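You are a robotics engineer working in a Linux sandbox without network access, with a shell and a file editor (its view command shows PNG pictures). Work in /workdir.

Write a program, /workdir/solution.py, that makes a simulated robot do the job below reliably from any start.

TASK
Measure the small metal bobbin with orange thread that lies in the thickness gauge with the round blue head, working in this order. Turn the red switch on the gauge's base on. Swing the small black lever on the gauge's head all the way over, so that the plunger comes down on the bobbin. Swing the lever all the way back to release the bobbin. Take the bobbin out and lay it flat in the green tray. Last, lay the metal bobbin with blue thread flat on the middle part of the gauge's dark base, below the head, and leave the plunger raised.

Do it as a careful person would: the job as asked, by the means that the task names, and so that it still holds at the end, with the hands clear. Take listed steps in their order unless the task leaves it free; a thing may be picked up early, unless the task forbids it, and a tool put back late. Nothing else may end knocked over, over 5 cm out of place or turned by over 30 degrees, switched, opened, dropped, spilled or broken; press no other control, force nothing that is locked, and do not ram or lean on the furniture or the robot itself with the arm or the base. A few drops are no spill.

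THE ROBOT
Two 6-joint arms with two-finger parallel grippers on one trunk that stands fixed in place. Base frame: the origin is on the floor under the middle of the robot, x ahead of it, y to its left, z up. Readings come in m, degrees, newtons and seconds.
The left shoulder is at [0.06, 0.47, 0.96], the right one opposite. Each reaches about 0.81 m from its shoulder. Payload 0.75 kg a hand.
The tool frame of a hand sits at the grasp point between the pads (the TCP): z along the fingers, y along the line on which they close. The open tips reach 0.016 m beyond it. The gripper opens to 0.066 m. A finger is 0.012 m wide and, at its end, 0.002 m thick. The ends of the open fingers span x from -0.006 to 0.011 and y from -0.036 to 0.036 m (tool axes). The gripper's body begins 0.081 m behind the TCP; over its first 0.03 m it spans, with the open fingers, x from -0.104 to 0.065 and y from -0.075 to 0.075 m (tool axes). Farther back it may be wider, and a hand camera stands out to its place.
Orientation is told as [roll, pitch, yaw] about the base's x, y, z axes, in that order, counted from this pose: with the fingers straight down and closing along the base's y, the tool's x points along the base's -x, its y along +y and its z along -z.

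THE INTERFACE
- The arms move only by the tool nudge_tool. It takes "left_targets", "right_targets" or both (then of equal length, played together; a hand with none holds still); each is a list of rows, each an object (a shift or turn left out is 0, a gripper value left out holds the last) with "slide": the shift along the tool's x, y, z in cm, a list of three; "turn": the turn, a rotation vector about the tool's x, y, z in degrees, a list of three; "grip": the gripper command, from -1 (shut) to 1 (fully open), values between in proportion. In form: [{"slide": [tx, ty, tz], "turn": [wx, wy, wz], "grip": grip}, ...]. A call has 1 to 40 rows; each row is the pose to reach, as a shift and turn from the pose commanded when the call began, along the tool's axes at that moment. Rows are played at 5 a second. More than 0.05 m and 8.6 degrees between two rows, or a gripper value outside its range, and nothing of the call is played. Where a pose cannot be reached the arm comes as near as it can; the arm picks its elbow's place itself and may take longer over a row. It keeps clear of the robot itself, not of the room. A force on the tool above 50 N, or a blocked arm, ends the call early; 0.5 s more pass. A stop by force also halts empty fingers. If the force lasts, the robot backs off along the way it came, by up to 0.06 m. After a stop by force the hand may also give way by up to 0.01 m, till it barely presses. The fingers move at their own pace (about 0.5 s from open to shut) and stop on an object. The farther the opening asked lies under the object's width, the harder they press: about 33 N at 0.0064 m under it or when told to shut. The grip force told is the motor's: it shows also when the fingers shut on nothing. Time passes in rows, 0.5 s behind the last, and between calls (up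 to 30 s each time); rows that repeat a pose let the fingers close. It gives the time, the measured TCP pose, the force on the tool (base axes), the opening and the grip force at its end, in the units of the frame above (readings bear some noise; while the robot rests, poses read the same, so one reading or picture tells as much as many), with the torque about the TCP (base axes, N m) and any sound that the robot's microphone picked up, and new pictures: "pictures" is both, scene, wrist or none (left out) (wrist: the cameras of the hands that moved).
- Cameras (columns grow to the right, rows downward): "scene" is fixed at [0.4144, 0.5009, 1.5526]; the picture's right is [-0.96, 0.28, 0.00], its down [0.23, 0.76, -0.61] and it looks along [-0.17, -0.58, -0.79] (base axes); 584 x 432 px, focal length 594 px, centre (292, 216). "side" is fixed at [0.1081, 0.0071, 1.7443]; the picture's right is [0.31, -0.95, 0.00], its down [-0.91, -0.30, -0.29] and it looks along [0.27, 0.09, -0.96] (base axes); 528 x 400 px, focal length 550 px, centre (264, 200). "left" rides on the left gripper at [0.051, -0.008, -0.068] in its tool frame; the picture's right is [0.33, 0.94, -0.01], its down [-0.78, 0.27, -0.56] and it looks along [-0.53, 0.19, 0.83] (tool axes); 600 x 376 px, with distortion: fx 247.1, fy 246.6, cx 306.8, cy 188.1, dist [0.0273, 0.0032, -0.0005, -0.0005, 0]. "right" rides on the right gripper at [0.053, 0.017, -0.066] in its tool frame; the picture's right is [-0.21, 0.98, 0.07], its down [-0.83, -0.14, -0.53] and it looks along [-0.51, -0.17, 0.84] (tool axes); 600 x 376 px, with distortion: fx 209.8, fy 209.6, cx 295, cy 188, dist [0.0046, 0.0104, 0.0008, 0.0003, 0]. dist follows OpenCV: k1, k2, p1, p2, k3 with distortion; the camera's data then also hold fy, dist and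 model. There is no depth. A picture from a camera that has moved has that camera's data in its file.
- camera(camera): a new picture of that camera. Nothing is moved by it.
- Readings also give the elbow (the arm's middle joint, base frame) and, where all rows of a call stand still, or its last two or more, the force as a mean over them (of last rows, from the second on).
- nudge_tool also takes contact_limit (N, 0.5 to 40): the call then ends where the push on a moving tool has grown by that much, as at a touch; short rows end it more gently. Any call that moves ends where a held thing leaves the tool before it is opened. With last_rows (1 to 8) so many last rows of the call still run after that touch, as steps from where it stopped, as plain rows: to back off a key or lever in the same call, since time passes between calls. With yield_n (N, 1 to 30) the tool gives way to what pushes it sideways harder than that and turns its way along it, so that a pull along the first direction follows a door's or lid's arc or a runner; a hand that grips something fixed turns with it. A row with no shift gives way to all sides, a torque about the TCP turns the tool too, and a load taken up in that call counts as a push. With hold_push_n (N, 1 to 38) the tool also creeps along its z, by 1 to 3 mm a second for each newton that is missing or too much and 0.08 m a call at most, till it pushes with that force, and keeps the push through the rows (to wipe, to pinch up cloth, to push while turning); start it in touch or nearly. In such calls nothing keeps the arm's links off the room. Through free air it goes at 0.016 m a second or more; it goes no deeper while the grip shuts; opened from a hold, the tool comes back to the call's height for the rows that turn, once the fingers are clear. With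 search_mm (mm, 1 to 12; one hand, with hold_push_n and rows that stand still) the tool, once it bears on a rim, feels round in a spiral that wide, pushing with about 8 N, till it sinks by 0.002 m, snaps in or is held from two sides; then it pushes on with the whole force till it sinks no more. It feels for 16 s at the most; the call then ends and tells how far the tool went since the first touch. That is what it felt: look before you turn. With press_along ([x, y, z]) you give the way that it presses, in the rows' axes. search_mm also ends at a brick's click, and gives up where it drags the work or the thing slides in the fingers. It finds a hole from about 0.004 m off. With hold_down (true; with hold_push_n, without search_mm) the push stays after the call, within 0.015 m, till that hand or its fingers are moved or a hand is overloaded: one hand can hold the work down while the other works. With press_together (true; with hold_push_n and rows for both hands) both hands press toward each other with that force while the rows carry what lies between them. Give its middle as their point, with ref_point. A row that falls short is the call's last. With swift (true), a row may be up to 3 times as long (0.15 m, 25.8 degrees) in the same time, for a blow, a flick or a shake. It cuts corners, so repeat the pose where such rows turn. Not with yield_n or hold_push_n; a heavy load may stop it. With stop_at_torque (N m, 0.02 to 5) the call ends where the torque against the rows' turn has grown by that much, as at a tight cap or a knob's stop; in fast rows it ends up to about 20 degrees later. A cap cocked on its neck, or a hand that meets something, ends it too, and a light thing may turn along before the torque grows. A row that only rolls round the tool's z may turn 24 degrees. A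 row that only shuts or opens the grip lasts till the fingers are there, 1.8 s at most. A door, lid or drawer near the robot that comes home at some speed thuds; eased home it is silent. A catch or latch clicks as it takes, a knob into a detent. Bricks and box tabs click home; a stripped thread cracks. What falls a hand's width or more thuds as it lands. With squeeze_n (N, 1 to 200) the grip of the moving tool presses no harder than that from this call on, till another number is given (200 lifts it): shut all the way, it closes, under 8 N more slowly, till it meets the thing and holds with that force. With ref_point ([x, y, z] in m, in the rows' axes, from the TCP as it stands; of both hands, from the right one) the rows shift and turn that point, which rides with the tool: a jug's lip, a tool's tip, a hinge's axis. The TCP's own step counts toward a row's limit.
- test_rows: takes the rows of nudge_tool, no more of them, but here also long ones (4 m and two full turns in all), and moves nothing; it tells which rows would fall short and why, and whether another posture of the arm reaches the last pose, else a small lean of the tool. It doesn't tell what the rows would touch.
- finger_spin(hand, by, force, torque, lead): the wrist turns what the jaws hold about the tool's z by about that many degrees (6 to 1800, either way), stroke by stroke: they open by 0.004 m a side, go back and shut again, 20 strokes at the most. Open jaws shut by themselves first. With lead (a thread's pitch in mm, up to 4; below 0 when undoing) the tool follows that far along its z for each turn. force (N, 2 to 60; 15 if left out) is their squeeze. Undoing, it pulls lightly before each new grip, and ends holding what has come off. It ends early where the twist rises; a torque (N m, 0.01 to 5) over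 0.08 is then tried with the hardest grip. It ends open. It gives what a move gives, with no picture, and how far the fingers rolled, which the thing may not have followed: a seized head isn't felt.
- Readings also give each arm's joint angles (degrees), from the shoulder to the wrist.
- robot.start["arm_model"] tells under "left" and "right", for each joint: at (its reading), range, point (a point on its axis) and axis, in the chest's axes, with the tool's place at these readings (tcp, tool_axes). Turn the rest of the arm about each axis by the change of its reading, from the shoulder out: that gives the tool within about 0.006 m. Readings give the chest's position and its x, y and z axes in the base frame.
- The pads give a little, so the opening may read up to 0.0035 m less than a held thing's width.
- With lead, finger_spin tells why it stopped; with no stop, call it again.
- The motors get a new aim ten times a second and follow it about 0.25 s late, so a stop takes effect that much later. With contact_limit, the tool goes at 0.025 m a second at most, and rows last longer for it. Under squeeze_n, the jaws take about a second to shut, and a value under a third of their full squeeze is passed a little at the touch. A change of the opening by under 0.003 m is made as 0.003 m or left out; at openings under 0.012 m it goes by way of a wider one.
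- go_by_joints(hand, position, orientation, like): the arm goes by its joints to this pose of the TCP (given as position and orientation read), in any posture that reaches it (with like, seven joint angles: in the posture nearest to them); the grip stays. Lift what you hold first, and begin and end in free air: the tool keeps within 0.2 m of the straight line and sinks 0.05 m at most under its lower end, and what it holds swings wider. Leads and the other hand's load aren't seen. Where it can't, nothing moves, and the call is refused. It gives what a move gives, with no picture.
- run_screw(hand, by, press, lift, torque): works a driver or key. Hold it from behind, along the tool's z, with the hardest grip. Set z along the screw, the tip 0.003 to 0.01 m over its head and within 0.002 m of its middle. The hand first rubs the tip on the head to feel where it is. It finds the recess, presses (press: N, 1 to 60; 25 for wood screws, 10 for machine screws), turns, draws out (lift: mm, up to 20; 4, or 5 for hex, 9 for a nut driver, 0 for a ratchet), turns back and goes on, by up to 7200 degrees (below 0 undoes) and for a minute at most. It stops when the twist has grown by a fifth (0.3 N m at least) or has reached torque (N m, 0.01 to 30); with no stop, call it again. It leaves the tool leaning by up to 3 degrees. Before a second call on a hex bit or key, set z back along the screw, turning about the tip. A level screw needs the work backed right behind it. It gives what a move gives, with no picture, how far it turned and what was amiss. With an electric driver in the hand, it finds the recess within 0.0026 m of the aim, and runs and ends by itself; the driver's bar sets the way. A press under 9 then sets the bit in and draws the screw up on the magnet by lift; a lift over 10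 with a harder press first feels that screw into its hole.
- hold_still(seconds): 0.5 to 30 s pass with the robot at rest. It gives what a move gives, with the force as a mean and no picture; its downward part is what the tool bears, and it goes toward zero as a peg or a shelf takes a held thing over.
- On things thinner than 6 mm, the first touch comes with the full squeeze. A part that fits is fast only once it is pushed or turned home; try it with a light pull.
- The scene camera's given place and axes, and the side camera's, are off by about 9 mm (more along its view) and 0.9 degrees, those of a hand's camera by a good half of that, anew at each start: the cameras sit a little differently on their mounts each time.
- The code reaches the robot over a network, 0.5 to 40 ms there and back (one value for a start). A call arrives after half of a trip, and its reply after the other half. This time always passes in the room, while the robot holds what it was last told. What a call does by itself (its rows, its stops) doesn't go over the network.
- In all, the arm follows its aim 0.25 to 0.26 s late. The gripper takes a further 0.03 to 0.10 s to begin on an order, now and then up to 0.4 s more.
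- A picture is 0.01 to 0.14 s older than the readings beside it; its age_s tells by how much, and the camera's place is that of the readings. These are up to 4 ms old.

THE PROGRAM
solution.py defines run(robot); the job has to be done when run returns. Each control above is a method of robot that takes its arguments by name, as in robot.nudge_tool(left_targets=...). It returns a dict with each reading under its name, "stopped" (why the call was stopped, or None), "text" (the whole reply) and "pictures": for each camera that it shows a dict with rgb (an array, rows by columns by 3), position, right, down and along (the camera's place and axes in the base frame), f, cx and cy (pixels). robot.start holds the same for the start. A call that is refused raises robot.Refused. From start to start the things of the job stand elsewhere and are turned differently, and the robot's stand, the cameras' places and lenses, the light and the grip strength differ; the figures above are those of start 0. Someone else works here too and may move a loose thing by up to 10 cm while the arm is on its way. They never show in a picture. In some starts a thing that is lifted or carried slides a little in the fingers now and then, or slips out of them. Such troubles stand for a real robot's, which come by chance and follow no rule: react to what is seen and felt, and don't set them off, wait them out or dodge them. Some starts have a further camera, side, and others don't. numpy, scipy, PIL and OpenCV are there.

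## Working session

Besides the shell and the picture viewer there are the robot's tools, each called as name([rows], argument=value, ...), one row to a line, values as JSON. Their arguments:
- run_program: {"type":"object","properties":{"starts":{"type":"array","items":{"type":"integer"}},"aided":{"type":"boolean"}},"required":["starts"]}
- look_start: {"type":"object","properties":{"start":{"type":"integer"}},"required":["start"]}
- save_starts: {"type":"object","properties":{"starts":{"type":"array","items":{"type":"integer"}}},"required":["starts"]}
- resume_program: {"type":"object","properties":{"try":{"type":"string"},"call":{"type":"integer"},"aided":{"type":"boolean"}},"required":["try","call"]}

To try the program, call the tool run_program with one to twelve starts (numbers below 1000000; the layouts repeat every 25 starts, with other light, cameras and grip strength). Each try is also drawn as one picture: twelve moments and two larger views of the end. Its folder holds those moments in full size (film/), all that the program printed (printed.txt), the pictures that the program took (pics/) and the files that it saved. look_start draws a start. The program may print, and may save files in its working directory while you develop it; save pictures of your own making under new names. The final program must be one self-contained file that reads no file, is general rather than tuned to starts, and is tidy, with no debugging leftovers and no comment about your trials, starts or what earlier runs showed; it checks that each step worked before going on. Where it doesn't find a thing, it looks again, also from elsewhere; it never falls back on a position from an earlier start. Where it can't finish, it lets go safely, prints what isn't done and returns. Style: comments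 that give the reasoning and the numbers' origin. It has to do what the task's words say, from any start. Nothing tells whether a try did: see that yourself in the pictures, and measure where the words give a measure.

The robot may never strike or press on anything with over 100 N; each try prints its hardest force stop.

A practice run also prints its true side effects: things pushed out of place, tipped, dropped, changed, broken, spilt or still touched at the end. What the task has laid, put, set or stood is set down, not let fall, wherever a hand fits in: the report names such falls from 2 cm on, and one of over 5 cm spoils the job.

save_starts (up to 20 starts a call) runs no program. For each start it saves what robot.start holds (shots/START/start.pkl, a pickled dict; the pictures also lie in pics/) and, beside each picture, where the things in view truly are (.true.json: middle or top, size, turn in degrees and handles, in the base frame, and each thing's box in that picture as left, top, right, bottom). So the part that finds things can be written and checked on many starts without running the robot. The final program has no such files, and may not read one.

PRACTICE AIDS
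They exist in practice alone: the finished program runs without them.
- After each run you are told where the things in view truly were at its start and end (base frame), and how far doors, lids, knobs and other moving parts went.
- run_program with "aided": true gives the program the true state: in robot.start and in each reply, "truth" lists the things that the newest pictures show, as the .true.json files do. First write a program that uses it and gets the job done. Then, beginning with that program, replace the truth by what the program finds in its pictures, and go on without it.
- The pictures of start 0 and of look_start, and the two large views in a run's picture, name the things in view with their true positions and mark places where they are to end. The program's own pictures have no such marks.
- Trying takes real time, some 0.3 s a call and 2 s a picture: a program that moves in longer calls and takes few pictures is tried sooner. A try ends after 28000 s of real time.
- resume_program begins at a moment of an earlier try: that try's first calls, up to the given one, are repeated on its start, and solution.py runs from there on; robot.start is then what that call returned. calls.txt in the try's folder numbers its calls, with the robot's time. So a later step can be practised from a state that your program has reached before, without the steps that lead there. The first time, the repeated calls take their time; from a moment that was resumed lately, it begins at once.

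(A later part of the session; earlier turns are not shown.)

```bash
cd /workdir && cat src/c_arm.py; cat dev.py; cat t_plan.py; cat t_pl2.py; ps aux | grep t_plan | head
```

```text
# ------------------------------------------------------------------------------------ the arms

TOOL_ON_WRIST = np.array([[0.0, 0, 1], [0, 1, 0], [-1, 0, 0]])  # fingers along the forearm
FULL_OPENING = 0.066
PARKED = np.array([0, -40, 105, 0, 110, 0]) * DEG  # folded up over the robot's own deck
STRAIGHT_WRIST = 9 * DEG  # within this the two roll joints line up and a pose does not fix them
REACH = np.array([0.6, 0.6, 0.5, 0.2, 0.22, 0.1])  # about how far each joint swings the hand (m)
# What the model of an arm's errors leaves over; it changes gradually with the posture.
WOBBLE = np.array([0.6 * MM] * 3 + [0.15 * DEG] * 3)


class Arm:
    """One arm: its kinematics, the errors of its readings, and moves that allow for friction.

    Joints: waist, shoulder, elbow, forearm roll, wrist pitch, wrist roll, as the motors read them.
    """

    def __init__(self, robot, name, belief):
        self.robot, self.name, self.belief = robot, name, belief
        start = robot.start
        model = start["arm_model"][name]
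        points = np.array(model["point"])
        self.sense = np.sign(model["axis"][0][2])  # the left arm's waist and rolls are mirrored
        self.shoulder = points[1] + start["chest position"]
        self.upper, self.fore = length(points[3] - points[1]), length(points[5] - points[3])
        self.hand = length(model["tcp"] - points[5])
        elbow = rot_z(-self.sense * model["at"][0] * DEG) @ (points[3] - points[1])
        self.crook = np.arctan2(elbow[0], elbow[2]) - model["at"][1] * DEG
        self.limits = np.delete(model["range"], 2, axis=0).T * DEG  # the third entry is no joint

        # Spreads as found by comparing read poses with poses seen against the gauge.
        spreads = {"camera": [4 * MM] * 3 + [0.35 * DEG] * 3,
                   "zeros": np.array([0.6, 0.5, 0.6, 2, 2, 2.5]) * DEG,
                   "flex": [0.5 * DEG] * 2,
                   "shift": [5 * MM] * 3,
                   "tip": [0.8 * MM] * 3,
                   "wobble": WOBBLE}
        self.unknowns = [f"{name} {kind}" for kind in spreads]
        for unknown, spread in zip(self.unknowns, spreads.values()):
            belief.reset(unknown, 0, spread)

        self.joints = self.opening = None
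        self.note(start)
        place, axes = self.read_pose(self.joints)
        eye, eye_axes = camera_pose(start["pictures"][name])
        self.given_mount = axes.T @ (eye - place), axes.T @ eye_axes
        offset, turn = self.camera_mount()
        self.body = np.vstack([HAND_SKIN, offset + CAMERA_SKIN @ turn.T])
        mirror = np.zeros(3), np.diag([1, np.sign(self.shoulder[1]), 1]), 1.0
        self.trunk_parts = [(part, mirror) for part in ROBOT]
        self.trunk = Solids(self.trunk_parts)
        self.last_look = self.joints
        self.command, self.command_known = None, False  # the joints last asked for
        self.clicked = False
        self.shunned = []  # the postures in which the present step has gone wrong

    # Kinematics

    def read_pose(self, joints):
        """The TCP's pose as the robot would read it at these joints."""
        waist = rot_z(self.sense * joints[0])
        forearm = waist @ rot_y(joints[1] + joints[2] - np.pi / 2)
        axes = (forearm @ rot_x(self.sense * joints[3]) @ rot_y(joints[4])
                @ rot_x(self.sense * joints[5]) @ TOOL_ON_WRIST)
        return self.elbow(joints) + self.fore * forearm[:, 0] + self.hand * axes[:, 2], axes

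    def elbow(self, joints):
        upper_arm = rot_z(self.sense * joints[0]) @ rot_y(joints[1] + self.crook)
        return self.shoulder + self.upper * upper_arm[:, 2]

    def read_joints(self, pose, near, wrist_side=None):
        """Joints that read as this TCP pose, elbow up; out of reach, the arm is stretched."""
        place, axes = pose
        wrist = place - self.hand * axes[:, 2] - self.shoulder
        bearing, out, span = np.arctan2(wrist[1], wrist[0]), length(wrist[:2]), length(wrist)
        cosine = (self.upper ** 2 + span ** 2 - self.fore ** 2) / (2 * self.upper * span)
        lean = np.arctan2(out, wrist[2]) - np.arccos(min(cosine, 1))
        dip = np.arctan2(self.upper * np.cos(lean) - wrist[2], out - self.upper * np.sin(lean))
        rest = (rot_z(bearing) @ rot_y(dip)).T @ axes @ TOOL_ON_WRIST.T
        choices = [np.array([self.sense * bearing, lean - self.crook,
                             dip - lean + self.crook + np.pi / 2,
                             self.sense * np.arctan2(side * rest[1, 0], -side * rest[2, 0]),
                             side * np.arccos(np.clip(rest[0, 0], -1, 1)),
                             self.sense * np.arctan2(side * rest[0, 1], side * rest[0, 2])])
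                   for side in ([wrist_side] if wrist_side else [1, -1])]
        return min(choices, key=lambda joints: np.abs(joints - near).sum())

    def joint_errors(self, joints):
        """True less read joint angles: wrong zeros, and the wrist bending under the hand."""
        dip = joints[1] + joints[2] - np.pi / 2
        roll, pitch = joints[3], joints[4]
        loads = (np.cos(dip) * np.sin(roll) * np.sin(pitch),
                 np.cos(dip) * np.cos(roll) * np.cos(pitch) - np.sin(dip) * np.sin(pitch))
        errors = self.belief[f"{self.name} zeros"]
        errors[3:5] += self.belief[f"{self.name} flex"] * loads
        return errors

    def true_pose(self, joints):
        """Where the fingertips really are when the motors read these joints."""
        place, axes = self.read_pose(joints + self.joint_errors(joints))
        wobble = self.belief[f"{self.name} wobble"]
        place = place + axes @ (TIP + self.belief[f"{self.name} tip"])
        return place + self.belief[f"{self.name} shift"] + wobble[:3], rotation(wobble[3:]) @ axes

    def joints_for(self, pose, near, wrist_side=None):
        """The inverse of true_pose."""
        wobble = self.belief[f"{self.name} wobble"]
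        axes = rotation(-wobble[3:]) @ pose[1]
        place = pose[0] - self.belief[f"{self.name} shift"] - wobble[:3]
        place = place - axes @ (TIP + self.belief[f"{self.name} tip"])
        joints = self.read_joints((place, axes), near, wrist_side)
        return joints - self.joint_errors(joints - self.joint_errors(joints))

    def leeway(self, joints):
        """The least angle left to a joint's end or to a nearly straight elbow."""
        return min((joints - self.limits[0]).min(), (self.limits[1] - joints).min(),
                   joints[2] - self.crook - 12 * DEG)

    def room_to_trunk(self, joints):
        """The robot refuses to bring the hand, as it reads it, within a centimetre of itself."""
        place, axes = self.read_pose(joints)
        return self.trunk.distances(place + (self.body + TIP) @ axes.T).min() - 11 * MM

    def joints_along(self, poses, wrist_side, spare):
        """Joints for each pose; None unless the arm passes through them with an angle to spare."""
        path = []
        for pose in poses:
            joints = self.joints_for(pose, self.joints, wrist_side)
            jump = np.abs(joints - path[-1]).max() if path else 0.0
            if min(self.leeway(joints), abs(joints[4]) - STRAIGHT_WRIST,
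                   (60 * DEG - jump) / 3) < spare:
                return None
            path.append(joints)

    def pose(self):
        return self.true_pose(self.joints)

    def camera_mount(self):
        """The hand camera's place (from the fingertips) and axes, in the tool's axes."""
        error = self.belief[f"{self.name} camera"]
        return self.given_mount[0] + error[:3] - TIP, self.given_mount[1] @ rotation(error[3:])

    def joints_of_camera(self, pose):
        """Joints from a picture's camera data, which carry more digits than the readings."""
        axes = pose[1] @ self.given_mount[1].T
        return self.near_told((pose[0] - axes @ self.given_mount[0], axes), self.joints)

    def near_told(self, pose, told):
        """Joints for a read pose; at a straight wrist or elbow the told ones are the better."""
        joints = self.read_joints(pose, told)
        return joints if np.abs(joints - told).max() < 2 * DEG else told

    # Readings

    def note(self, reply):
        turn = Rotation.from_euler("xyz", reply[f"{self.name}_orientation"], degrees=True)
        pose = np.array(reply[f"{self.name}_position"]), turn.as_matrix() @ FINGERS_DOWN
        self.joints = self.near_told(pose, np.delete(reply[f"{self.name}_joint angles"], 2) * DEG)
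        self.opening = reply[f"{self.name}_grip_width"]

    def picture(self):
        keep = np.exp(-length(self.joints - self.last_look) - 0.03)
        self.belief.loosen(f"{self.name} wobble", WOBBLE * np.sqrt(1 - keep ** 2), keep)
        self.last_look = self.joints
        return HandView(self, self.robot.camera(camera=self.name)["pictures"][self.name])

    # Moves

    def lags(self, joints):
        """Reading less command of each joint at rest, after rising (row 0) or falling (row 1).

        Weight and friction both grow with the level reach of upper arm, forearm and hand; the
        factors (degrees, and degrees per metre) are a least-squares fit to moves in free air.
        """
        outward = rot_z(self.sense * joints[0])[:, 0]
        upper = self.upper * np.sin(joints[1] + self.crook)
        fore = self.fore * np.sin(joints[1] + joints[2])
        hand = outward @ self.read_pose(joints)[1] @ (-0.02, 0, 0.1)
        rising = [-0.15, 0.04 + 1.9 * upper - 0.7 * fore + 1.3 * hand,
                  -0.36 + 1.1 * fore + 0.4 * hand, -0.15, -0.24, -0.2]
        falling = [0.15, 0.21 + 5.1 * upper + 4.5 * fore + 3.7 * hand,
                   0.39 + 1.3 * fore + 3.1 * hand, 0.15, 0.24, 0.2]
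        return np.array([rising, falling]) * DEG

    def command_joints(self, command):
        """Give a command outright; rows only tell changes from the last one."""
        place, axes = self.read_pose(command)
        angles = Rotation.from_matrix(axes @ FINGERS_DOWN).as_euler("xyz", degrees=True)
        reply = self.robot.go_by_joints(hand=self.name, position=place.tolist(),
                                        orientation=angles.tolist(),
                                        like=np.insert(command / DEG, 2, 0).tolist())
        self.command_known = True
        self.finish(reply, command)

    def ensure_command(self):
        """At the start and after a stop the commanded pose is not known: hold the present one."""
        if not self.command_known:
            self.command = self.joints - self.lags(self.joints).mean(axis=0)
            with suppress(self.robot.Refused):  # in a tight place the guess must do for one move
                self.command_joints(self.command)

    def finish(self, reply, command):
        self.note(reply)
        self.command = command
        self.clicked |= "click" in reply["text"]
        # No sag or friction leaves the tool 5 cm from its command.
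        astray = length(self.read_pose(self.joints)[0] - self.read_pose(command)[0]) > 0.05
        if reply["stopped"] or astray or "short" in reply["text"]:
            self.command_known = False
            raise Setback(f"the {self.name} arm was held up ({reply['stopped'] or 'fell short'})")

    def send(self, commands, opening=None, **options):
        """Play joint commands as rows; `opening` is one width or one for each row."""
        widths = None if opening is None else np.broadcast_to(opening, len(commands))
        for first in range(0, len(commands), 40):
            batch = commands[first:first + 40]
            origin, frame = self.read_pose(self.command)
            rows = [{"slide": (100 * frame.T @ (place - origin)).tolist(),
                     "turn": (rotation_vector(frame.T @ axes) / DEG).tolist()}
                    for place, axes in map(self.read_pose, batch)]
            if widths is not None:
                for row, width in zip(rows, widths[first:]):
                    row["grip"] = float(np.clip(2 * width / FULL_OPENING - 1, -1, 1))
            reply = self.robot.nudge_tool(**{f"{self.name}_targets": rows}, **options)
            self.finish(reply, batch[-1])

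    def play(self, path, opening=None):
        """Make the readings follow a path of joints, one a row, by leading each with its lag.

        If an opening is given, the fingers go to it evenly along the way.
        """
        self.ensure_command()
        previous, lag = self.joints, self.joints - self.command
        senses, commands = np.zeros(6), []
        for joints in path:
            step = joints - previous
            before, senses = senses, np.where(np.abs(step) > 0.02 * DEG, np.sign(step), senses)
            lag = np.select([senses > 0, senses < 0], self.lags(joints), lag)
            if (senses != before)[1:3].any():
                # Shoulder and elbow stick over 1 to 2 degrees: take that up before going on.
                commands.append(previous - lag)
            commands.append(joints - lag)
            previous = joints
        if opening is not None:
            opening = np.append(np.linspace(self.opening, opening, len(commands) + 1)[1:], opening)
        self.send(commands + commands[-1:], opening)

    def line(self, poses, step, whole=True):
        """Joints along straight lines of the fingertips through the poses, or as far as they go."""
        path, joints, (place, axes) = [], self.joints, self.pose()
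        for goal, goal_axes, _ in poses:
            twist = rotation_vector(goal_axes @ axes.T)
            count = int(max(length(goal - place) / step, length(twist) / (2 * DEG))) + 1
            for share in np.arange(1, count + 1) / count:
                pose = place + share * (goal - place), rotation(share * twist) @ axes
                before, joints = joints, self.joints_for(pose, joints)
                if (self.leeway(joints) < 0 or np.abs(joints - before).max() > 40 * DEG
                        or self.room_to_trunk(joints) < min(MM, self.room_to_trunk(before))):
                    if whole:
                        raise Setback(f"the {self.name} arm cannot follow the line")
                    return path
                path.append(joints)
            place, axes = goal, goal_axes
        return path

    def follow(self, *poses, step=6 * MM, opening=None):
        """Go slowly through the poses: at 3 cm/s the joints' unequal delays cost under 2 mm."""
        self.play(self.line(poses, step), opening)

    def creep(self, *poses, opening=None):
        self.follow(*poses, step=3 * MM, opening=opening)

    def turn_to_click(self, poses, force):
        """Pinch a control and follow the poses, 4 degrees at a time, to one step past its click."""
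        self.clicked = False
        self.grip(0, force)
        path = self.line(poses, 3 * MM)
        for first in range(0, len(path), 2):
            last_step = self.clicked
            self.play(path[first:first + 2])
            if last_step:
                break

    def settle(self, pose, tolerance=0.9 * MM):
        """Correct the fingertips' place a few times; each move scatters by about a millimetre."""
        for _ in range(5):
            if length(self.pose()[0] - pose[0]) < tolerance:
                break
            self.follow(pose)

    def approach(self, pose):
        """Come in along the fingers; a halt 12 mm short shows the lags for the last stretch."""
        self.follow(pose._replace(place=pose.place - 12 * MM * pose.axes[:, 2]))
        self.creep(pose)
        self.settle(pose)

    def fold_up(self):
        """Park with nothing known of the room: leaning the shoulder back only lifts the hand."""
        raised = self.joints.copy()
        raised[1] = min(raised[1], PARKED[1])
        self.swing([raised, PARKED])

    def swing(self, corners):
        """Go through free air along straight lines in joint space, easing in at the end."""
        path, joints = [], self.joints
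        for corner in corners:
            change = np.abs(corner - joints)
            # Bounds on the tool's turn and shift that keep a row within 8.6 degrees and 5 cm.
            count = int(max(change.sum() / (6 * DEG), change[:3].sum() / (2.5 * DEG))) + 1
            path += list(np.linspace(joints, corner, count + 1)[1:])
            joints = corner
        last_but_one = path[-2] if len(path) > 1 else self.joints
        path[-1:] = [last_but_one + share * (joints - last_but_one) for share in (0.6, 0.9, 1)]
        runs = [list(run) for straight, run in
                itertools.groupby(path, lambda joints: abs(joints[4]) < STRAIGHT_WRIST)
                if not straight]
        for run in runs:
            if run[0] is not path[0] or abs(self.joints[4]) < STRAIGHT_WRIST:
                self.command_joints(run[0] - self.lags(run[0]).mean(axis=0))
            self.play(run)

    def grip(self, opening, force=200):
        """Move the fingers alone and wait for them; they press with `force` (N) at most."""
        self.ensure_command()
        self.send([self.command] * (3 if force == 200 else 6), opening, squeeze_n=force)


# DEV HOOKS
import pickle as _pk, time as _time, traceback as _tb
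np.set_printoptions(precision=1, suppress=True, linewidth=200)
_LOG = []
_T = {}
def _p(*a):
    with open("dev.txt", "a") as f: print(f"[{len(_LOG)}]", *a, file=f)
class _Rec:
    def __init__(s, robot): s.r = robot; s.start = robot.start; s.Refused = robot.Refused
    def __getattr__(s, name):
        def call(**kw):
            try: rep = getattr(s.r, name)(**kw)
            except s.r.Refused as e:
                _LOG.append((name, kw, str(e))); _p("REFUSED", name, str(e)[:300]); raise
            _LOG.append((name, kw, rep))
            extra = [l for l in rep["text"].split("\n") if not l.startswith(("left_", "right_", "time_s", "chest", "left joints allow", "right joints allow")) and name != "camera"]
            if extra or rep.get("stopped"): _p("TEXT", name, rep.get("stopped"), extra)
            if rep.get("truth"): _T["now"] = rep["truth"]
            return rep
        return call
def _tr(name):
    return [t for t in _T.get("now", []) if t["name"].endswith(name)]
def _wrap(cls, name, after):
    old = getattr(cls, name)
    def new(self, *a, **k):
        out = old(self, *a, **k); after(self, out, *a, **k); return out
    setattr(cls, name, new)
def _force(a): return np.array(_LOG[-1][2].get(f"{a.name}_contact_force", 0))
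_wrap(Scene, "read_switch", lambda s, o, v: _p("switch", o and round(o / DEG, 1), [45 - t["now"] for t in _tr("switch")]))
_wrap(Scene, "read_lever", lambda s, o, v: _p("lever", o and round(o / DEG, 1), [t["now"] for t in _tr("lever")], [t.get("now") for t in _tr("plunger")]))
_wrap(Scene, "find_bobbin", lambda s, o, n, v, c, r: _p("bobbin", n, r, o and (s.within("gauge", s.frame(n)[0]) / MM, s.thread_colour(v, n))))
_wrap(Scene, "find_gauge", lambda s, o, v: _p("find_gauge", "gauge" not in s.lost and s.belief["gauge"] * (1e3, 1e3, 1e3, 1 / DEG, 100)))
_wrap(Scene, "find_tray", lambda s, o, v: _p("find_tray", "tray" not in s.lost and s.belief["tray"] * (1e3, 1e3, 1 / DEG)))
_wrap(Arm, "follow", lambda a, o, *P, **k: _p("  follow err", (a.pose()[0] - P[-1].place) / MM, round(length(rotation_vector(a.pose()[1].T @ P[-1].axes)) / DEG, 1), "F", _force(a)))
_wrap(Arm, "swing", lambda a, o, C: _p("  swing", a.name, len(C), "err", (a.joints - C[-1]) / DEG))
_wrap(Arm, "grip", lambda a, o, w, force=200: _p("  grip", round(w / MM), round(a.opening / MM, 1), _LOG[-1][2][f"{a.name}_grasp_force"]))
_wrap(Scene, "fit", lambda s, o, v, t, *a: t in ("gauge", "tray") and _T.setdefault("fits", []).append(f"{t[0]}{o or 0:.2f}"))
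_wrap(Job, "survey", lambda j, o: _T.pop("fits", 0))
def _state():
    a = _tr("anvil")
    if a: _T.setdefault("a0", a[0])
    return [t["now"] for t in _tr("switch") + _tr("lever")], a and (np.round(np.subtract(a[0]["top"], _T["a0"]["top"]) * 1000).tolist(), a[0]["yaw"] - _T["a0"]["yaw"])
_old_turn = Arm.turn_to_click
def _turn(a, P, f):
    A0 = a.pose()[1]; steps = []
    def play(path): Arm.play(a, path); steps.append(f"{length(rotation_vector(A0.T @ a.pose()[1])) / DEG:.0f}:{(_state()[0] or [-1])[-1 if f > 32 else 0]:.0f}" + "*" * a.clicked)
    a.play = play
    try: return _old_turn(a, P, f)
    finally: del a.play; _p("TURN", *steps, _state())
Arm.turn_to_click = _turn
_old_travel = Job.travel
def _travel(j, plan):
    _p("PLAN", plan.arm.name, plan.way.poses.func.__qualname__.split(".")[0], round(plan.merit, 1), np.array(plan.way.poses.args) / DEG, "q", (plan.joints / DEG).round())
    _old_travel(j, plan)
Job.travel = _travel
_old_look = Job.look
def _look(j, **k):
    before = j.scene.within("gauge", j.arm.pose()[0]); v = _old_look(j, **k); after = j.scene.within("gauge", j.arm.pose()[0])
    _p("look", _T.pop("fits", []), "tip", after / MM, "corr", (after - before) / MM, "k", round(j.scene.size, 4))
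    _STATES[len(_LOG)] = (j.scene.belief.save(), set(j.scene.located), dict(j.scene.rests_at), j.arm.name, j.arm.joints, j.arm.opening)
    return v
_STATES = {}
Job.look = _look
_print = print
def print(*a, **k):
    if "file" not in k: _p("PRINT", *a)
    _print(*a, **k)
def run(robot):
    _T["now"] = robot.start.get("truth") or []; _state()
    try: Job(_Rec(robot)).run()
    except Exception: print(_tb.format_exc()[-900:])
    finally: _pk.dump((robot.start, _LOG, _STATES), open("log.pkl", "wb"))
import sys,time,pickle
from lib import *
from tab import truth,gauge_truth
np.set_printoptions(precision=0,suppress=True,linewidth=200)
class R: pass
def setup(s):
    if s>=1000:
        rng=np.random.default_rng(s); j=setup(s%25); sc=j.scene; g=sc.belief['gauge']; k=rng.uniform(.92,1.08)
        g[:2]+=rng.uniform(-1,1,2)*(.03,.08); g[3]+=rng.uniform(-4,4)*DEG; g[4]=k; g[2]=.83*k+rng.uniform(-.01,.01)
        if s%25 in (7,9): a=rng.choice([-1,1])*rng.uniform(20,50)*DEG; g[:2]=rot_z(a)[:2,:2]@(g[:2]+(.05,0)); g[3]+=a
        g[0]=max(g[0],.335 if k<.96 else .385)
        sc.belief.reset('gauge',g,[0]*5); sc.bench=g
        while True:
            p=sc.from_gauge((rng.uniform(-.075,.04),rng.uniform(-.32,-.17),0)); sc.belief.reset('tray',(*p[:2],rng.uniform(0,3.14)),[0]*3)
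            o,A,_=sc.frame('tray'); P=sc.within('gauge',o+k*TRAY[0].points@A.T)
            if P[:,1].max()<-.075 and P[:,0].max()<.14: break
        sc.expect_bobbin('orange',sc.from_gauge((0,.008,0))); sc.expect_bobbin('blue',sc.from_gauge((rng.uniform(-.135,-.005),rng.uniform(.08,.21),0)))
        return j
    r=R(); r.start=pickle.load(open(f'shots/{s}/start.pkl','rb')); j=Job(r); sc=j.scene
    o,yaw,k=gauge_truth(s); T=truth(s); tr=T['green work tray']
    sc.belief.reset('gauge',(*o,yaw,k),[0]*5); sc.belief.reset('tray',(*tr['top'][:2],tr['yaw']*DEG),[0]*3); sc.bench=sc.belief['gauge']; sc.located|={'gauge','switch','lever','tray'}
    sc.expect_bobbin('orange',sc.from_gauge((0,.008,0)))
    sc.expect_bobbin('blue',[np.array(t['centre']) for kk,t in T.items() if kk.startswith('bobbin[') and 0.04<np.linalg.norm(np.array(t['centre'])-o)<0.3][0])
    return j
def txt(j,b,hold=None):
    if b is None: return '-'
    arm=b.arm; pl=Planner(j.scene,arm,hold); P=b.way.poses(); path=arm.joints_along(P,np.sign(b.joints[4]),0); rm=np.min([pl.room(q,p.opening,b.way.touches) for q,p in zip(path,P)],0)
    return f"{arm.name[0]}{b.merit:.1f}{np.round(np.array(b.way.poses.args)/DEG).astype(int).tolist()}r{rm[0]*1000:.0f}/{rm[1]*1000:.0f}l{min(map(arm.leeway,path))/DEG:.0f}".replace(' ','')
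if __name__=='__main__':
  for s in eval(sys.argv[1]):
    j=setup(s); sc=j.scene; out=[]; t0=time.time()
    if 'S' in sys.argv[2]:
        for a in (45,10,-20,-35):
            sc.belief.reset('switch',a*DEG,[0]); out.append(txt(j,j.plan(switch_ways(sc,SWITCH_ON),j.arms)))
    if 'L' in sys.argv[2]:
        for now,goal in ((70,0),(0,70)):
            sc.belief.reset('lever',now*DEG,[0]); out+=[txt(j,j.plan(lever_ways(sc,goal*DEG),[a])) for a in j.arms]
    if 'B' in sys.argv[2]:
        sc.belief.reset('switch',SWITCH_ON,[0])
        for n,thing,spots in (('orange','tray',TRAY_SPOTS),('blue','gauge',ANVIL_SPOTS)):
          for leg in range(3):
            p=j.pick_plan(n,thing,spots) or j.plan([w for r in (CAMERA_UP,CAMERA_DOWN) for w in picking_ways(sc,n,40*DEG,r)],j.arms); out.append(n[0].upper()+txt(j,p))
            if not p: break
            P=p.way.poses(); j.arm=p.arm; p.arm.joints=p.arm.joints_along(P,np.sign(p.joints[4]),0)[-1]
            j.hold=h=Hold(n,P[3].axes.T@(sc.frame(n)[0]-P[3].place)*(1,0,1),*tilt_and_roll(P[3].axes)); sc.located.discard(n)
            c=j.carrying(thing,spots); direct=c is not None
            if not c:
                try: c=j.relaying(thing,spots)
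                except Setback: pass
            l,C=c or (None,None)
            out.append(('>' if direct else 'RELAY')+txt(j,l,h)); j.hold=None
            if l:
                Q=np.vstack([np.linspace(a,b,20) for a,b in zip([j.arm.joints]+C,C)]); T=sc.within('gauge',np.array([j.arm.true_pose(q)[0] for q in Q])); out.append(f'n{len(C)}z{T[:,2].max()*1000:.0f}x{T[:,0].min()*1000:.0f}'+'FLIP'*bool(Q[0,4]*Q[-1,4]<0))
                sc.expect_bobbin(n,l.way.poses()[3].place)
            if direct or not l: break
    print(s,sc.belief['gauge'][[0,1,3,4]]*(1e3,1e3,1/DEG,100),*out,round(time.time()-t0),flush=True)
from replay import *
N=0
for d in sorted(glob.glob(sys.argv[1])):
  try: st,log,S=pickle.load(open(d+'/log.pkl','rb'))
  except: continue
  if not st.get('truth'): continue
  r=R(); r.start=st; j=Job(r); last=None; la=None; N+=1
  for i,(n,kw,rep) in enumerate(log):
    if isinstance(rep,str) or n=='camera': continue
    p=[t.get('now') for t in rep.get('truth',[]) if 'plunger' in t['name']]; an=[np.array(t['top']) for t in rep.get('truth',[]) if 'anvil' in t['name']]
    ks=[k for k in S if k<=i]
    dp=(p[0]-last)*1000 if p and last else 0; da=length(an[0]-la)*1000 if an and la is not None else 0
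    if ks and (abs(dp)>0.15 or da>1.5) and 'orange' in S[max(ks)][2]:
      sv,loc,rests,name,q,op=S[max(ks)]; j.scene.belief.restore(sv); a=j.arms[name=='right']; a.note(rep); P,A=a.pose(); tip=j.scene.within('gauge',P)/MM
      t,ro=tilt_and_roll(A); h=ahead(A); print(d[5:],i+1,round(dp,1),round(da),name,tip.round(1),'tilt',round(t/DEG),'roll',round(ro/DEG),'head',round((np.arctan2(h[1],h[0])-j.scene.heading)/DEG),'open',a.opening)
    if p: last=p[0]
    if an: la=an[0]
print(N)
agent     8093  0.0  0.0   4320  2692 ?        S    04:07   0:00 grep t_plan
```

```bash
cd /workdir && sed -n 1,400p src/b_vision.py
```

```text
# --------------------------------------------------------------------------------- the filter

class Belief:
    """Mean and covariance of all unknowns, in named groups."""

    def __init__(self):
        self.mean = np.zeros(0)
        self.cov = np.zeros((0, 0))
        self.index = {}

    def __getitem__(self, name):
        return self.mean[self.index[name]]

    def spread(self, name):
        return np.sqrt(self.cov.diagonal()[self.index[name]])

    def reset(self, name, mean, spread):
        """Start a group afresh; `spread` holds standard deviations or a whole covariance."""
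        if name not in self.index:
            self.index[name] = len(self.mean) + np.arange(len(spread))
            self.mean = np.pad(self.mean, (0, len(spread)))
            self.cov = np.pad(self.cov, (0, len(spread)))
        at = self.index[name]
        self.mean[at] = mean
        self.cov[at, :] = self.cov[:, at] = 0
        self.cov[np.ix_(at, at)] = spread if np.ndim(spread) == 2 else np.diag(np.square(spread))

    def loosen(self, name, spread, keep=1.0):
        """Let a group drift by `spread`, keeping that share of its value."""
        at = self.index[name]
        self.mean[at] *= keep
        self.cov[at, :] *= keep
        self.cov[:, at] *= keep
        self.cov[at, at] += np.square(spread)

    def save(self):
        return self.mean.copy(), self.cov.copy(), dict(self.index)

    def restore(self, saved):
        self.mean, self.cov, self.index = saved[0].copy(), saved[1].copy(), dict(saved[2])


# ----------------------------------------------------------------------------------- pictures

def camera_pose(picture):
    axes = np.array([picture["right"], picture["down"], picture["along"]], float).T
    return np.array(picture["position"], float), Rotation.from_matrix(axes).as_matrix()


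def sample(image, pixels):
    """The image's values at a two-dimensional array of (column, row) places."""
    pixels = pixels.astype(np.float32)
    return cv2.remap(image, pixels[..., 0], pixels[..., 1], cv2.INTER_LINEAR,
                     borderMode=cv2.BORDER_REPLICATE)


def cue_step(difference, cues):
    """How well differences of log colour (inside less outside) bear out the points' cues."""
    return np.where(cues.any(axis=-1), (difference * cues).sum(axis=-1),
                    np.linalg.norm(difference, axis=-1))


def is_green(colours):
    red, green, blue = np.moveaxis(colours, -1, 0)
    return (green - red > 0.18) & (green - blue > 0.12)


def is_wood(colours):
    """Warm, but paler than the switch or the thread, and lighter than the fingers."""
    red, green, blue = np.moveaxis(colours, -1, 0)
    return (np.abs(red - green - 0.2) < 0.17) & (red - blue > 0.3) & (red > np.log(115))


def peaks(image, spacing, least, count):
    """(column, row) of the highest local maxima of an image."""
    top = cv2.dilate(image, np.ones((2 * spacing + 1,) * 2, np.uint8))
    rows, columns = np.nonzero((image >= top) & (image > least))
    order = np.argsort(-image[rows, columns])[:count]
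    return np.c_[columns[order], rows[order]]


class View:
    """One picture with its lens. A fixed camera's pose is the given one plus an unknown error."""

    def __init__(self, belief, name, picture):
        self.belief = belief
        self.name = name
        self.unknowns = [f"{name} camera"]
        self.given_pose = camera_pose(picture)
        self.fingers = []
        self.rgb = np.asarray(picture["rgb"], np.float32)
        self.log = np.log(self.rgb + 15)  # the offset keeps the grain of dark pixels small
        self.focal = np.array([picture["f"], picture.get("fy", picture["f"])])
        self.centre = np.array([picture["cx"], picture["cy"]]) - 0.5
        self.distortion = np.array(picture.get("dist", np.zeros(5)), float)
        self.blurs = {}

    def pose(self):
        place, axes = self.given_pose
        error = self.belief[f"{self.name} camera"]
        return place + axes @ error[:3], axes @ rotation(error[3:])

    def lens(self, flat):
        """Pixels of directions (x / z, y / z), by OpenCV's model."""
        x, y = flat[..., 0], flat[..., 1]
        k1, k2, p1, p2, k3 = self.distortion
        r2 = np.minimum(x * x + y * y, 4)  # the polynomial holds only within the picture
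        gain = 1 + r2 * (k1 + r2 * (k2 + r2 * k3))
        bent = np.stack([x * gain + 2 * p1 * x * y + p2 * (r2 + 2 * x * x),
                         y * gain + p1 * (r2 + 2 * y * y) + 2 * p2 * x * y], axis=-1)
        return bent * self.focal + self.centre

    def project(self, points):
        place, axes = self.pose()
        local = (points - place) @ axes
        return self.lens(np.clip(local[..., :2] / np.maximum(local[..., 2:], MM), -20, 20))

    def on_level(self, pixel, height):
        """Where a pixel's line of sight meets a level plane; None if it does not, nearby."""
        flat = (pixel - self.centre) / self.focal
        for _ in range(6):
            flat = flat + 0.8 * (pixel - self.lens(flat)) / self.focal
        place, axes = self.pose()
        ray = axes @ np.append(flat, 1)
        depth = (height - place[2]) / (ray[2] + 1e-9)
        return place + depth * ray if 0.03 < depth < 2.5 else None

    def span(self, width, place):
        """About how many pixels a width takes up at this place."""
        return width * self.focal[0] / length(place - self.pose()[0])

    def shows(self, pixels, border=4):
        limit = np.array(self.rgb.shape[1::-1]) - 1 - border
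        return np.all((pixels > border) & (pixels < limit), axis=-1)

    def blurred(self, width):
        if width not in self.blurs:
            self.blurs[width] = cv2.GaussianBlur(self.log, (0, 0), width / 2)
        return self.blurs[width]

    def contrast(self, pixels, outline, width):
        """For each trial placing of an outline, how much of it lies on the right kind of edge."""
        image, across = self.blurred(width), width * outline.normals
        difference = sample(image, pixels - across) - sample(image, pixels + across)
        return np.clip(cue_step(difference, outline.cues), -0.5, 0.5).mean(axis=1)

    def edges(self, outline, reach):
        """How far along its normal each outline point's edge lies, and whether there is one.

        The colour cue chooses among the edges in reach; the steepest change places it finely.
        """
        offsets = np.arange(-reach - 3, reach + 3.1, 0.5)
        lines = outline.pixels[:, None] + offsets[:, None] * outline.normals[:, None]
        along = (outline.normals[:, ::-1] * (1, -1))[:, None]
        colours = sum(sample(self.rgb, lines + shift * along) for shift in (-1, 0, 1)) / 3
        slope = cv2.blur(np.linalg.norm(np.gradient(colours, axis=1), axis=2), (3, 1))
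        logs = np.log(colours + 15)
        difference = (logs[:, :-10] + logs[:, 2:-8] - logs[:, 8:-2] - logs[:, 10:]) / 2
        step = cue_step(difference, outline.cues[:, None])
        offsets, before, here, after = offsets[5:-5], slope[:, 4:-6], slope[:, 5:-5], slope[:, 6:-4]
        merit = (here >= after) * (here > before) * (step > 0.2) * step * np.sqrt(here)
        merit = merit * np.exp(-0.7 * (offsets / reach) ** 2)
        best = np.arange(len(merit)), merit.argmax(axis=1)
        curve = np.minimum(before[best] - 2 * here[best] + after[best], -1e-6)
        fine = np.clip(0.25 * (before[best] - after[best]) / curve, -0.5, 0.5)
        return offsets[best[1]] + fine, merit[best] > 0


class HandView(View):
    """A hand camera's picture: its pose follows from the joints, and the fingers are in it."""

    def __init__(self, arm, picture):
        super().__init__(arm.belief, arm.name, picture)
        self.arm = arm
        self.unknowns = arm.unknowns
        self.joints = arm.joints_of_camera(self.given_pose)
        self.fingers = finger_parts(arm.opening)

    def hand_pose(self):
        return self.arm.true_pose(self.joints)

    def pose(self):
        place, axes = self.hand_pose()
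        offset, turn = self.arm.camera_mount()
        return place + axes @ offset, axes @ turn


class Outline:
    """The visible points on a thing's outline: in its own frame and in the picture."""

    def __init__(self, pieces):
        self.points, self.pixels, self.normals, self.cues, self.parts = (
            np.concatenate(column) for column in zip(*pieces))

    def __len__(self):
        return len(self.points)


class Solids:
    """Convex parts placed in the base frame, for distances and lines of sight."""

    def __init__(self, placed_parts):
        self.names, planes = [], []
        for part, (origin, axes, size) in placed_parts:
            if part.planes is not None:
                normals = part.planes[:, :3] @ axes.T
                planes.append(np.c_[normals, size * part.planes[:, 3] - normals @ origin])
                self.names.append(part.name)
        self.names = np.array(self.names)
        self.starts = np.cumsum([0] + [len(group) for group in planes[:-1]])
        self.planes = np.vstack(planes).astype(np.float32)

    def above_planes(self, points):
        return self.planes[:, :3] @ points.T.astype(np.float32) + self.planes[:, 3:]

    def distances(self, points):
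        """Solids by points: the height over the farthest face, never more than the distance."""
        return np.maximum.reduceat(self.above_planes(points), self.starts)

    def hide(self, eye, points, margin, but=()):
        """Which points lie behind a solid grown by `margin`, as seen from the eye."""
        near, far = self.above_planes(eye[None]) - margin, self.above_planes(points) - margin
        crossing = near / np.where(near == far, -1e-9, near - far)
        enters = np.maximum.reduceat(np.where(far < near, crossing, 0), self.starts)
        leaves = np.minimum.reduceat(np.where(far < near, 1, crossing), self.starts)
        blocked = np.maximum(enters, 0) < np.minimum(leaves, 1)
        return blocked[~np.isin(self.names, but)].any(axis=0)


def silhouette(view, part, frame):
    """Points every few pixels round a convex part's outline, with their outward normals."""
    origin, axes, size = frame
    eye, eye_axes = view.pose()
    local = (origin + size * part.points @ axes.T - eye) @ eye_axes
    ahead = local[:, 2] > 15 * MM
    corners, depth = part.points[ahead], local[ahead, 2]
    flat = local[ahead, :2] / depth[:, None] * view.focal
    if len(flat) < 3 or min(cv2.minAreaRect(flat.astype(np.float32))[1]) < 3:
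        return np.zeros((0, 3)), np.zeros((0, 2))  # edges so close together blur into one
    first = cv2.convexHull(flat.astype(np.float32), returnPoints=False)[:, 0]
    second = np.roll(first, -1)
    sides = flat[second] - flat[first]
    spans = np.linalg.norm(sides, axis=1) + 1e-9
    ends = np.cumsum(spans)
    stations = np.linspace(0, ends[-1], max(10, int(ends[-1] / 2.5)), endpoint=False)
    side = np.searchsorted(ends, stations, side="right")
    share = 1 - (ends[side] - stations) / spans[side]
    a, b = first[side], second[side]
    share = share * depth[a] / (share * depth[a] + (1 - share) * depth[b])  # undo the perspective
    points = corners[a] + share[:, None] * (corners[b] - corners[a])
    normals = (sides / spans[:, None])[side, ::-1] * (1, -1)
    real = points[:, 2] > part.true_above
    if part.name == "gauge":
        # Seen at a glancing angle, a side of the base mirrors the bench, so that the edge that
        # shows is not the side's foot but its top.
        sight, outward = (eye - origin) @ axes / size - points, points - BASE_CENTRE
        wall = np.arange(len(points)), (np.abs(outward[:, :2]) - BASE_HALF).argmax(axis=1)
        facing = (sight * np.sign(outward))[wall] / np.linalg.norm(sight, axis=1)
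        points[(facing < 0.18) & (points[:, 2] < -26 * MM), 2] = -3 * MM
        real = (facing > 0.3) | (points[:, 2] > -4 * MM)
    return points[real], normals[real]


# ---------------------------------------------------------------------------------- the scene

class Scene:
    """What is known of the things, and how a picture adds to it."""

    def __init__(self):
        self.belief = Belief()
        self.random = np.random.default_rng(0)
        self.parts = {"gauge": GAUGE, "switch": SWITCH, "lever": LEVER, "tray": TRAY,
                      "orange": bobbin_parts("orange"), "blue": bobbin_parts("blue")}
        self.located = set()
        self.lost = {"gauge", "tray"}  # not found yet, or no longer where they were located
        self.bench = None  # the gauge's place and heading when first found
        self.rests_at = {}  # for each bobbin the level of what it lies on, in the gauge's frame
        self.on_rim = {}  # for a bobbin that stands on its rim, the heading of its bore
        self.belief.reset("switch", SWITCH_OFF, [5 * DEG])
        self.belief.reset("lever", LEVER_BACK, [5 * DEG])

    @property
    def size(self):
        return self.belief["gauge"][4]

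    @property
    def heading(self):
        return self.belief["gauge"][3]

    def from_gauge(self, point):
        return self.belief["gauge"][:3] + self.size * rot_z(self.heading) @ point

    def height(self, level):
        return self.belief["gauge"][2] + self.size * level

    def frame(self, thing, view=None):
        """(origin, axes, size) of a thing in the base frame."""
        if thing == "fingers":
            return *view.hand_pose(), 1.0
        if thing == "bench":
            return np.append(self.bench[:2], self.height(0)), rot_z(self.bench[3]), self.size
        state, axes = self.belief[thing], rot_z(self.heading)
        if thing == "gauge":
            origin = state[:3]
        elif thing == "switch":
            origin, axes = self.from_gauge(SWITCH_PIVOT), axes @ rot_z(state[0])
        elif thing == "lever":
            origin, axes = self.from_gauge(LEVER_PIVOT), axes @ rot_y(state[0])
        elif thing == "tray":
            origin, axes = np.append(state[:2], self.height(BENCH_LEVEL)), rot_z(state[2])
        elif thing in self.on_rim:
            origin = np.append(state[:2], self.height(self.rests_at[thing] + BOBBIN_RADIUS))
            axes = rot_z(self.on_rim[thing]) @ ON_RIM
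        else:
            origin = np.append(state[:2], self.height(self.rests_at[thing] + BOBBIN_HEIGHT / 2))
        return origin, axes, self.size

    def within(self, thing, points):
        """Points of the base frame in a thing's own frame, at size 1."""
        origin, axes, size = self.frame(thing)
        return (points - origin) @ axes / size

    def placed_parts(self, things, view=None):
        placed = []
        for thing in sorted(things):
            frame = self.frame(thing, view)
            parts = view.fingers if thing == "fingers" else self.parts[thing]
            placed += [(part, frame) for part in parts]
        return placed

    def sight_blockers(self, view):
        return Solids(self.placed_parts(self.located | ({"fingers"} if view.fingers else set()),
                                        view))

    def pixels(self, view, thing, points):
        origin, axes, size = self.frame(thing, view)
        return view.project(origin + size * points @ axes.T)

    def outline(self, view, thing):
        """Where the picture should show the thing's edges; None if too little of it is in view."""
        eye = view.pose()[0]
        blockers = None if thing == "fingers" else self.sight_blockers(view)
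        pieces = []
        for part, (origin, axes, size) in self.placed_parts([thing], view):
            if part.cue is None:
                continue
            points, normals = silhouette(view, part, (origin, axes, size))
            placed = origin + size * points @ axes.T
            pixels = view.project(placed)
            keep = np.flatnonzero(view.shows(pixels))
            keep = keep[::len(keep) // 100 + 1]
            if len(keep) and blockers:
                two_pixels = min(2 / view.span(1, placed[keep[0]]), 2.5 * MM)
                own = [part.name, part.painted_on or part.name]
                keep = keep[~blockers.hide(eye, placed[keep], two_pixels, but=own)]
            if len(keep) >= 4:
                pieces.append((points[keep], pixels[keep], normals[keep],
                               np.tile(part.cue, (len(keep), 1)), np.full(len(keep), part.name)))
        return Outline(pieces) if sum(len(piece[0]) for piece in pieces) >= 10 else None

    def likeness(self, view, thing, width):
        """A quick score for the thing lying just where it is believed to."""
        outline = self.outline(view, thing)
        if outline is None:
            return 0.0
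        return view.contrast(outline.pixels[None], outline, width)[0] * np.sqrt(len(outline))

    def sensitivity(self, view, thing, outline, at):
        """How the outline's pixels move with each unknown: points by 2 by unknowns."""
        columns = []
        for i in at:
            value = self.belief.mean[i]
            self.belief.mean[i] += 1e-5
            columns.append((self.pixels(view, thing, outline.points) - outline.pixels) / 1e-5)
            self.belief.mean[i] = value
        return np.stack(columns, axis=-1)

    def rough_step(self, view, outline, slopes, cov):
        """The change of the unknowns, within their spread, that lays the outline on the picture.

        Random trials are narrowed down round by round, on an ever sharper picture.
        """
        values, vectors = np.linalg.eigh(cov)
        root = vectors * np.sqrt(np.maximum(values, 0))
        _, shifts, ways = np.linalg.svd(slopes.reshape(-1, len(cov)) @ root, full_matrices=False)
        shifts = shifts / np.sqrt(len(outline))
        if shifts[0] < 1.5:
            return np.zeros(len(cov))
        modes = root @ ways[shifts > 0.5].T
        moves = slopes @ modes
        best, spread = np.zeros(modes.shape[1]), np.full(modes.shape[1], 1.3)
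        extent = np.ptp(outline.pixels, axis=0).min()
        for width in (6, 4, 3, 2):
            trials = best + spread * self.random.standard_normal((250 * len(best), len(best)))
            trials[0] = best
            pixels = outline.pixels + np.moveaxis(moves @ trials.T, -1, 0)
            score = view.contrast(pixels, outline, int(np.clip(extent / 10, 2, width)))
            leaders = trials[np.argsort(0.002 * (trials ** 2).sum(axis=1) - score)[:20]]
```

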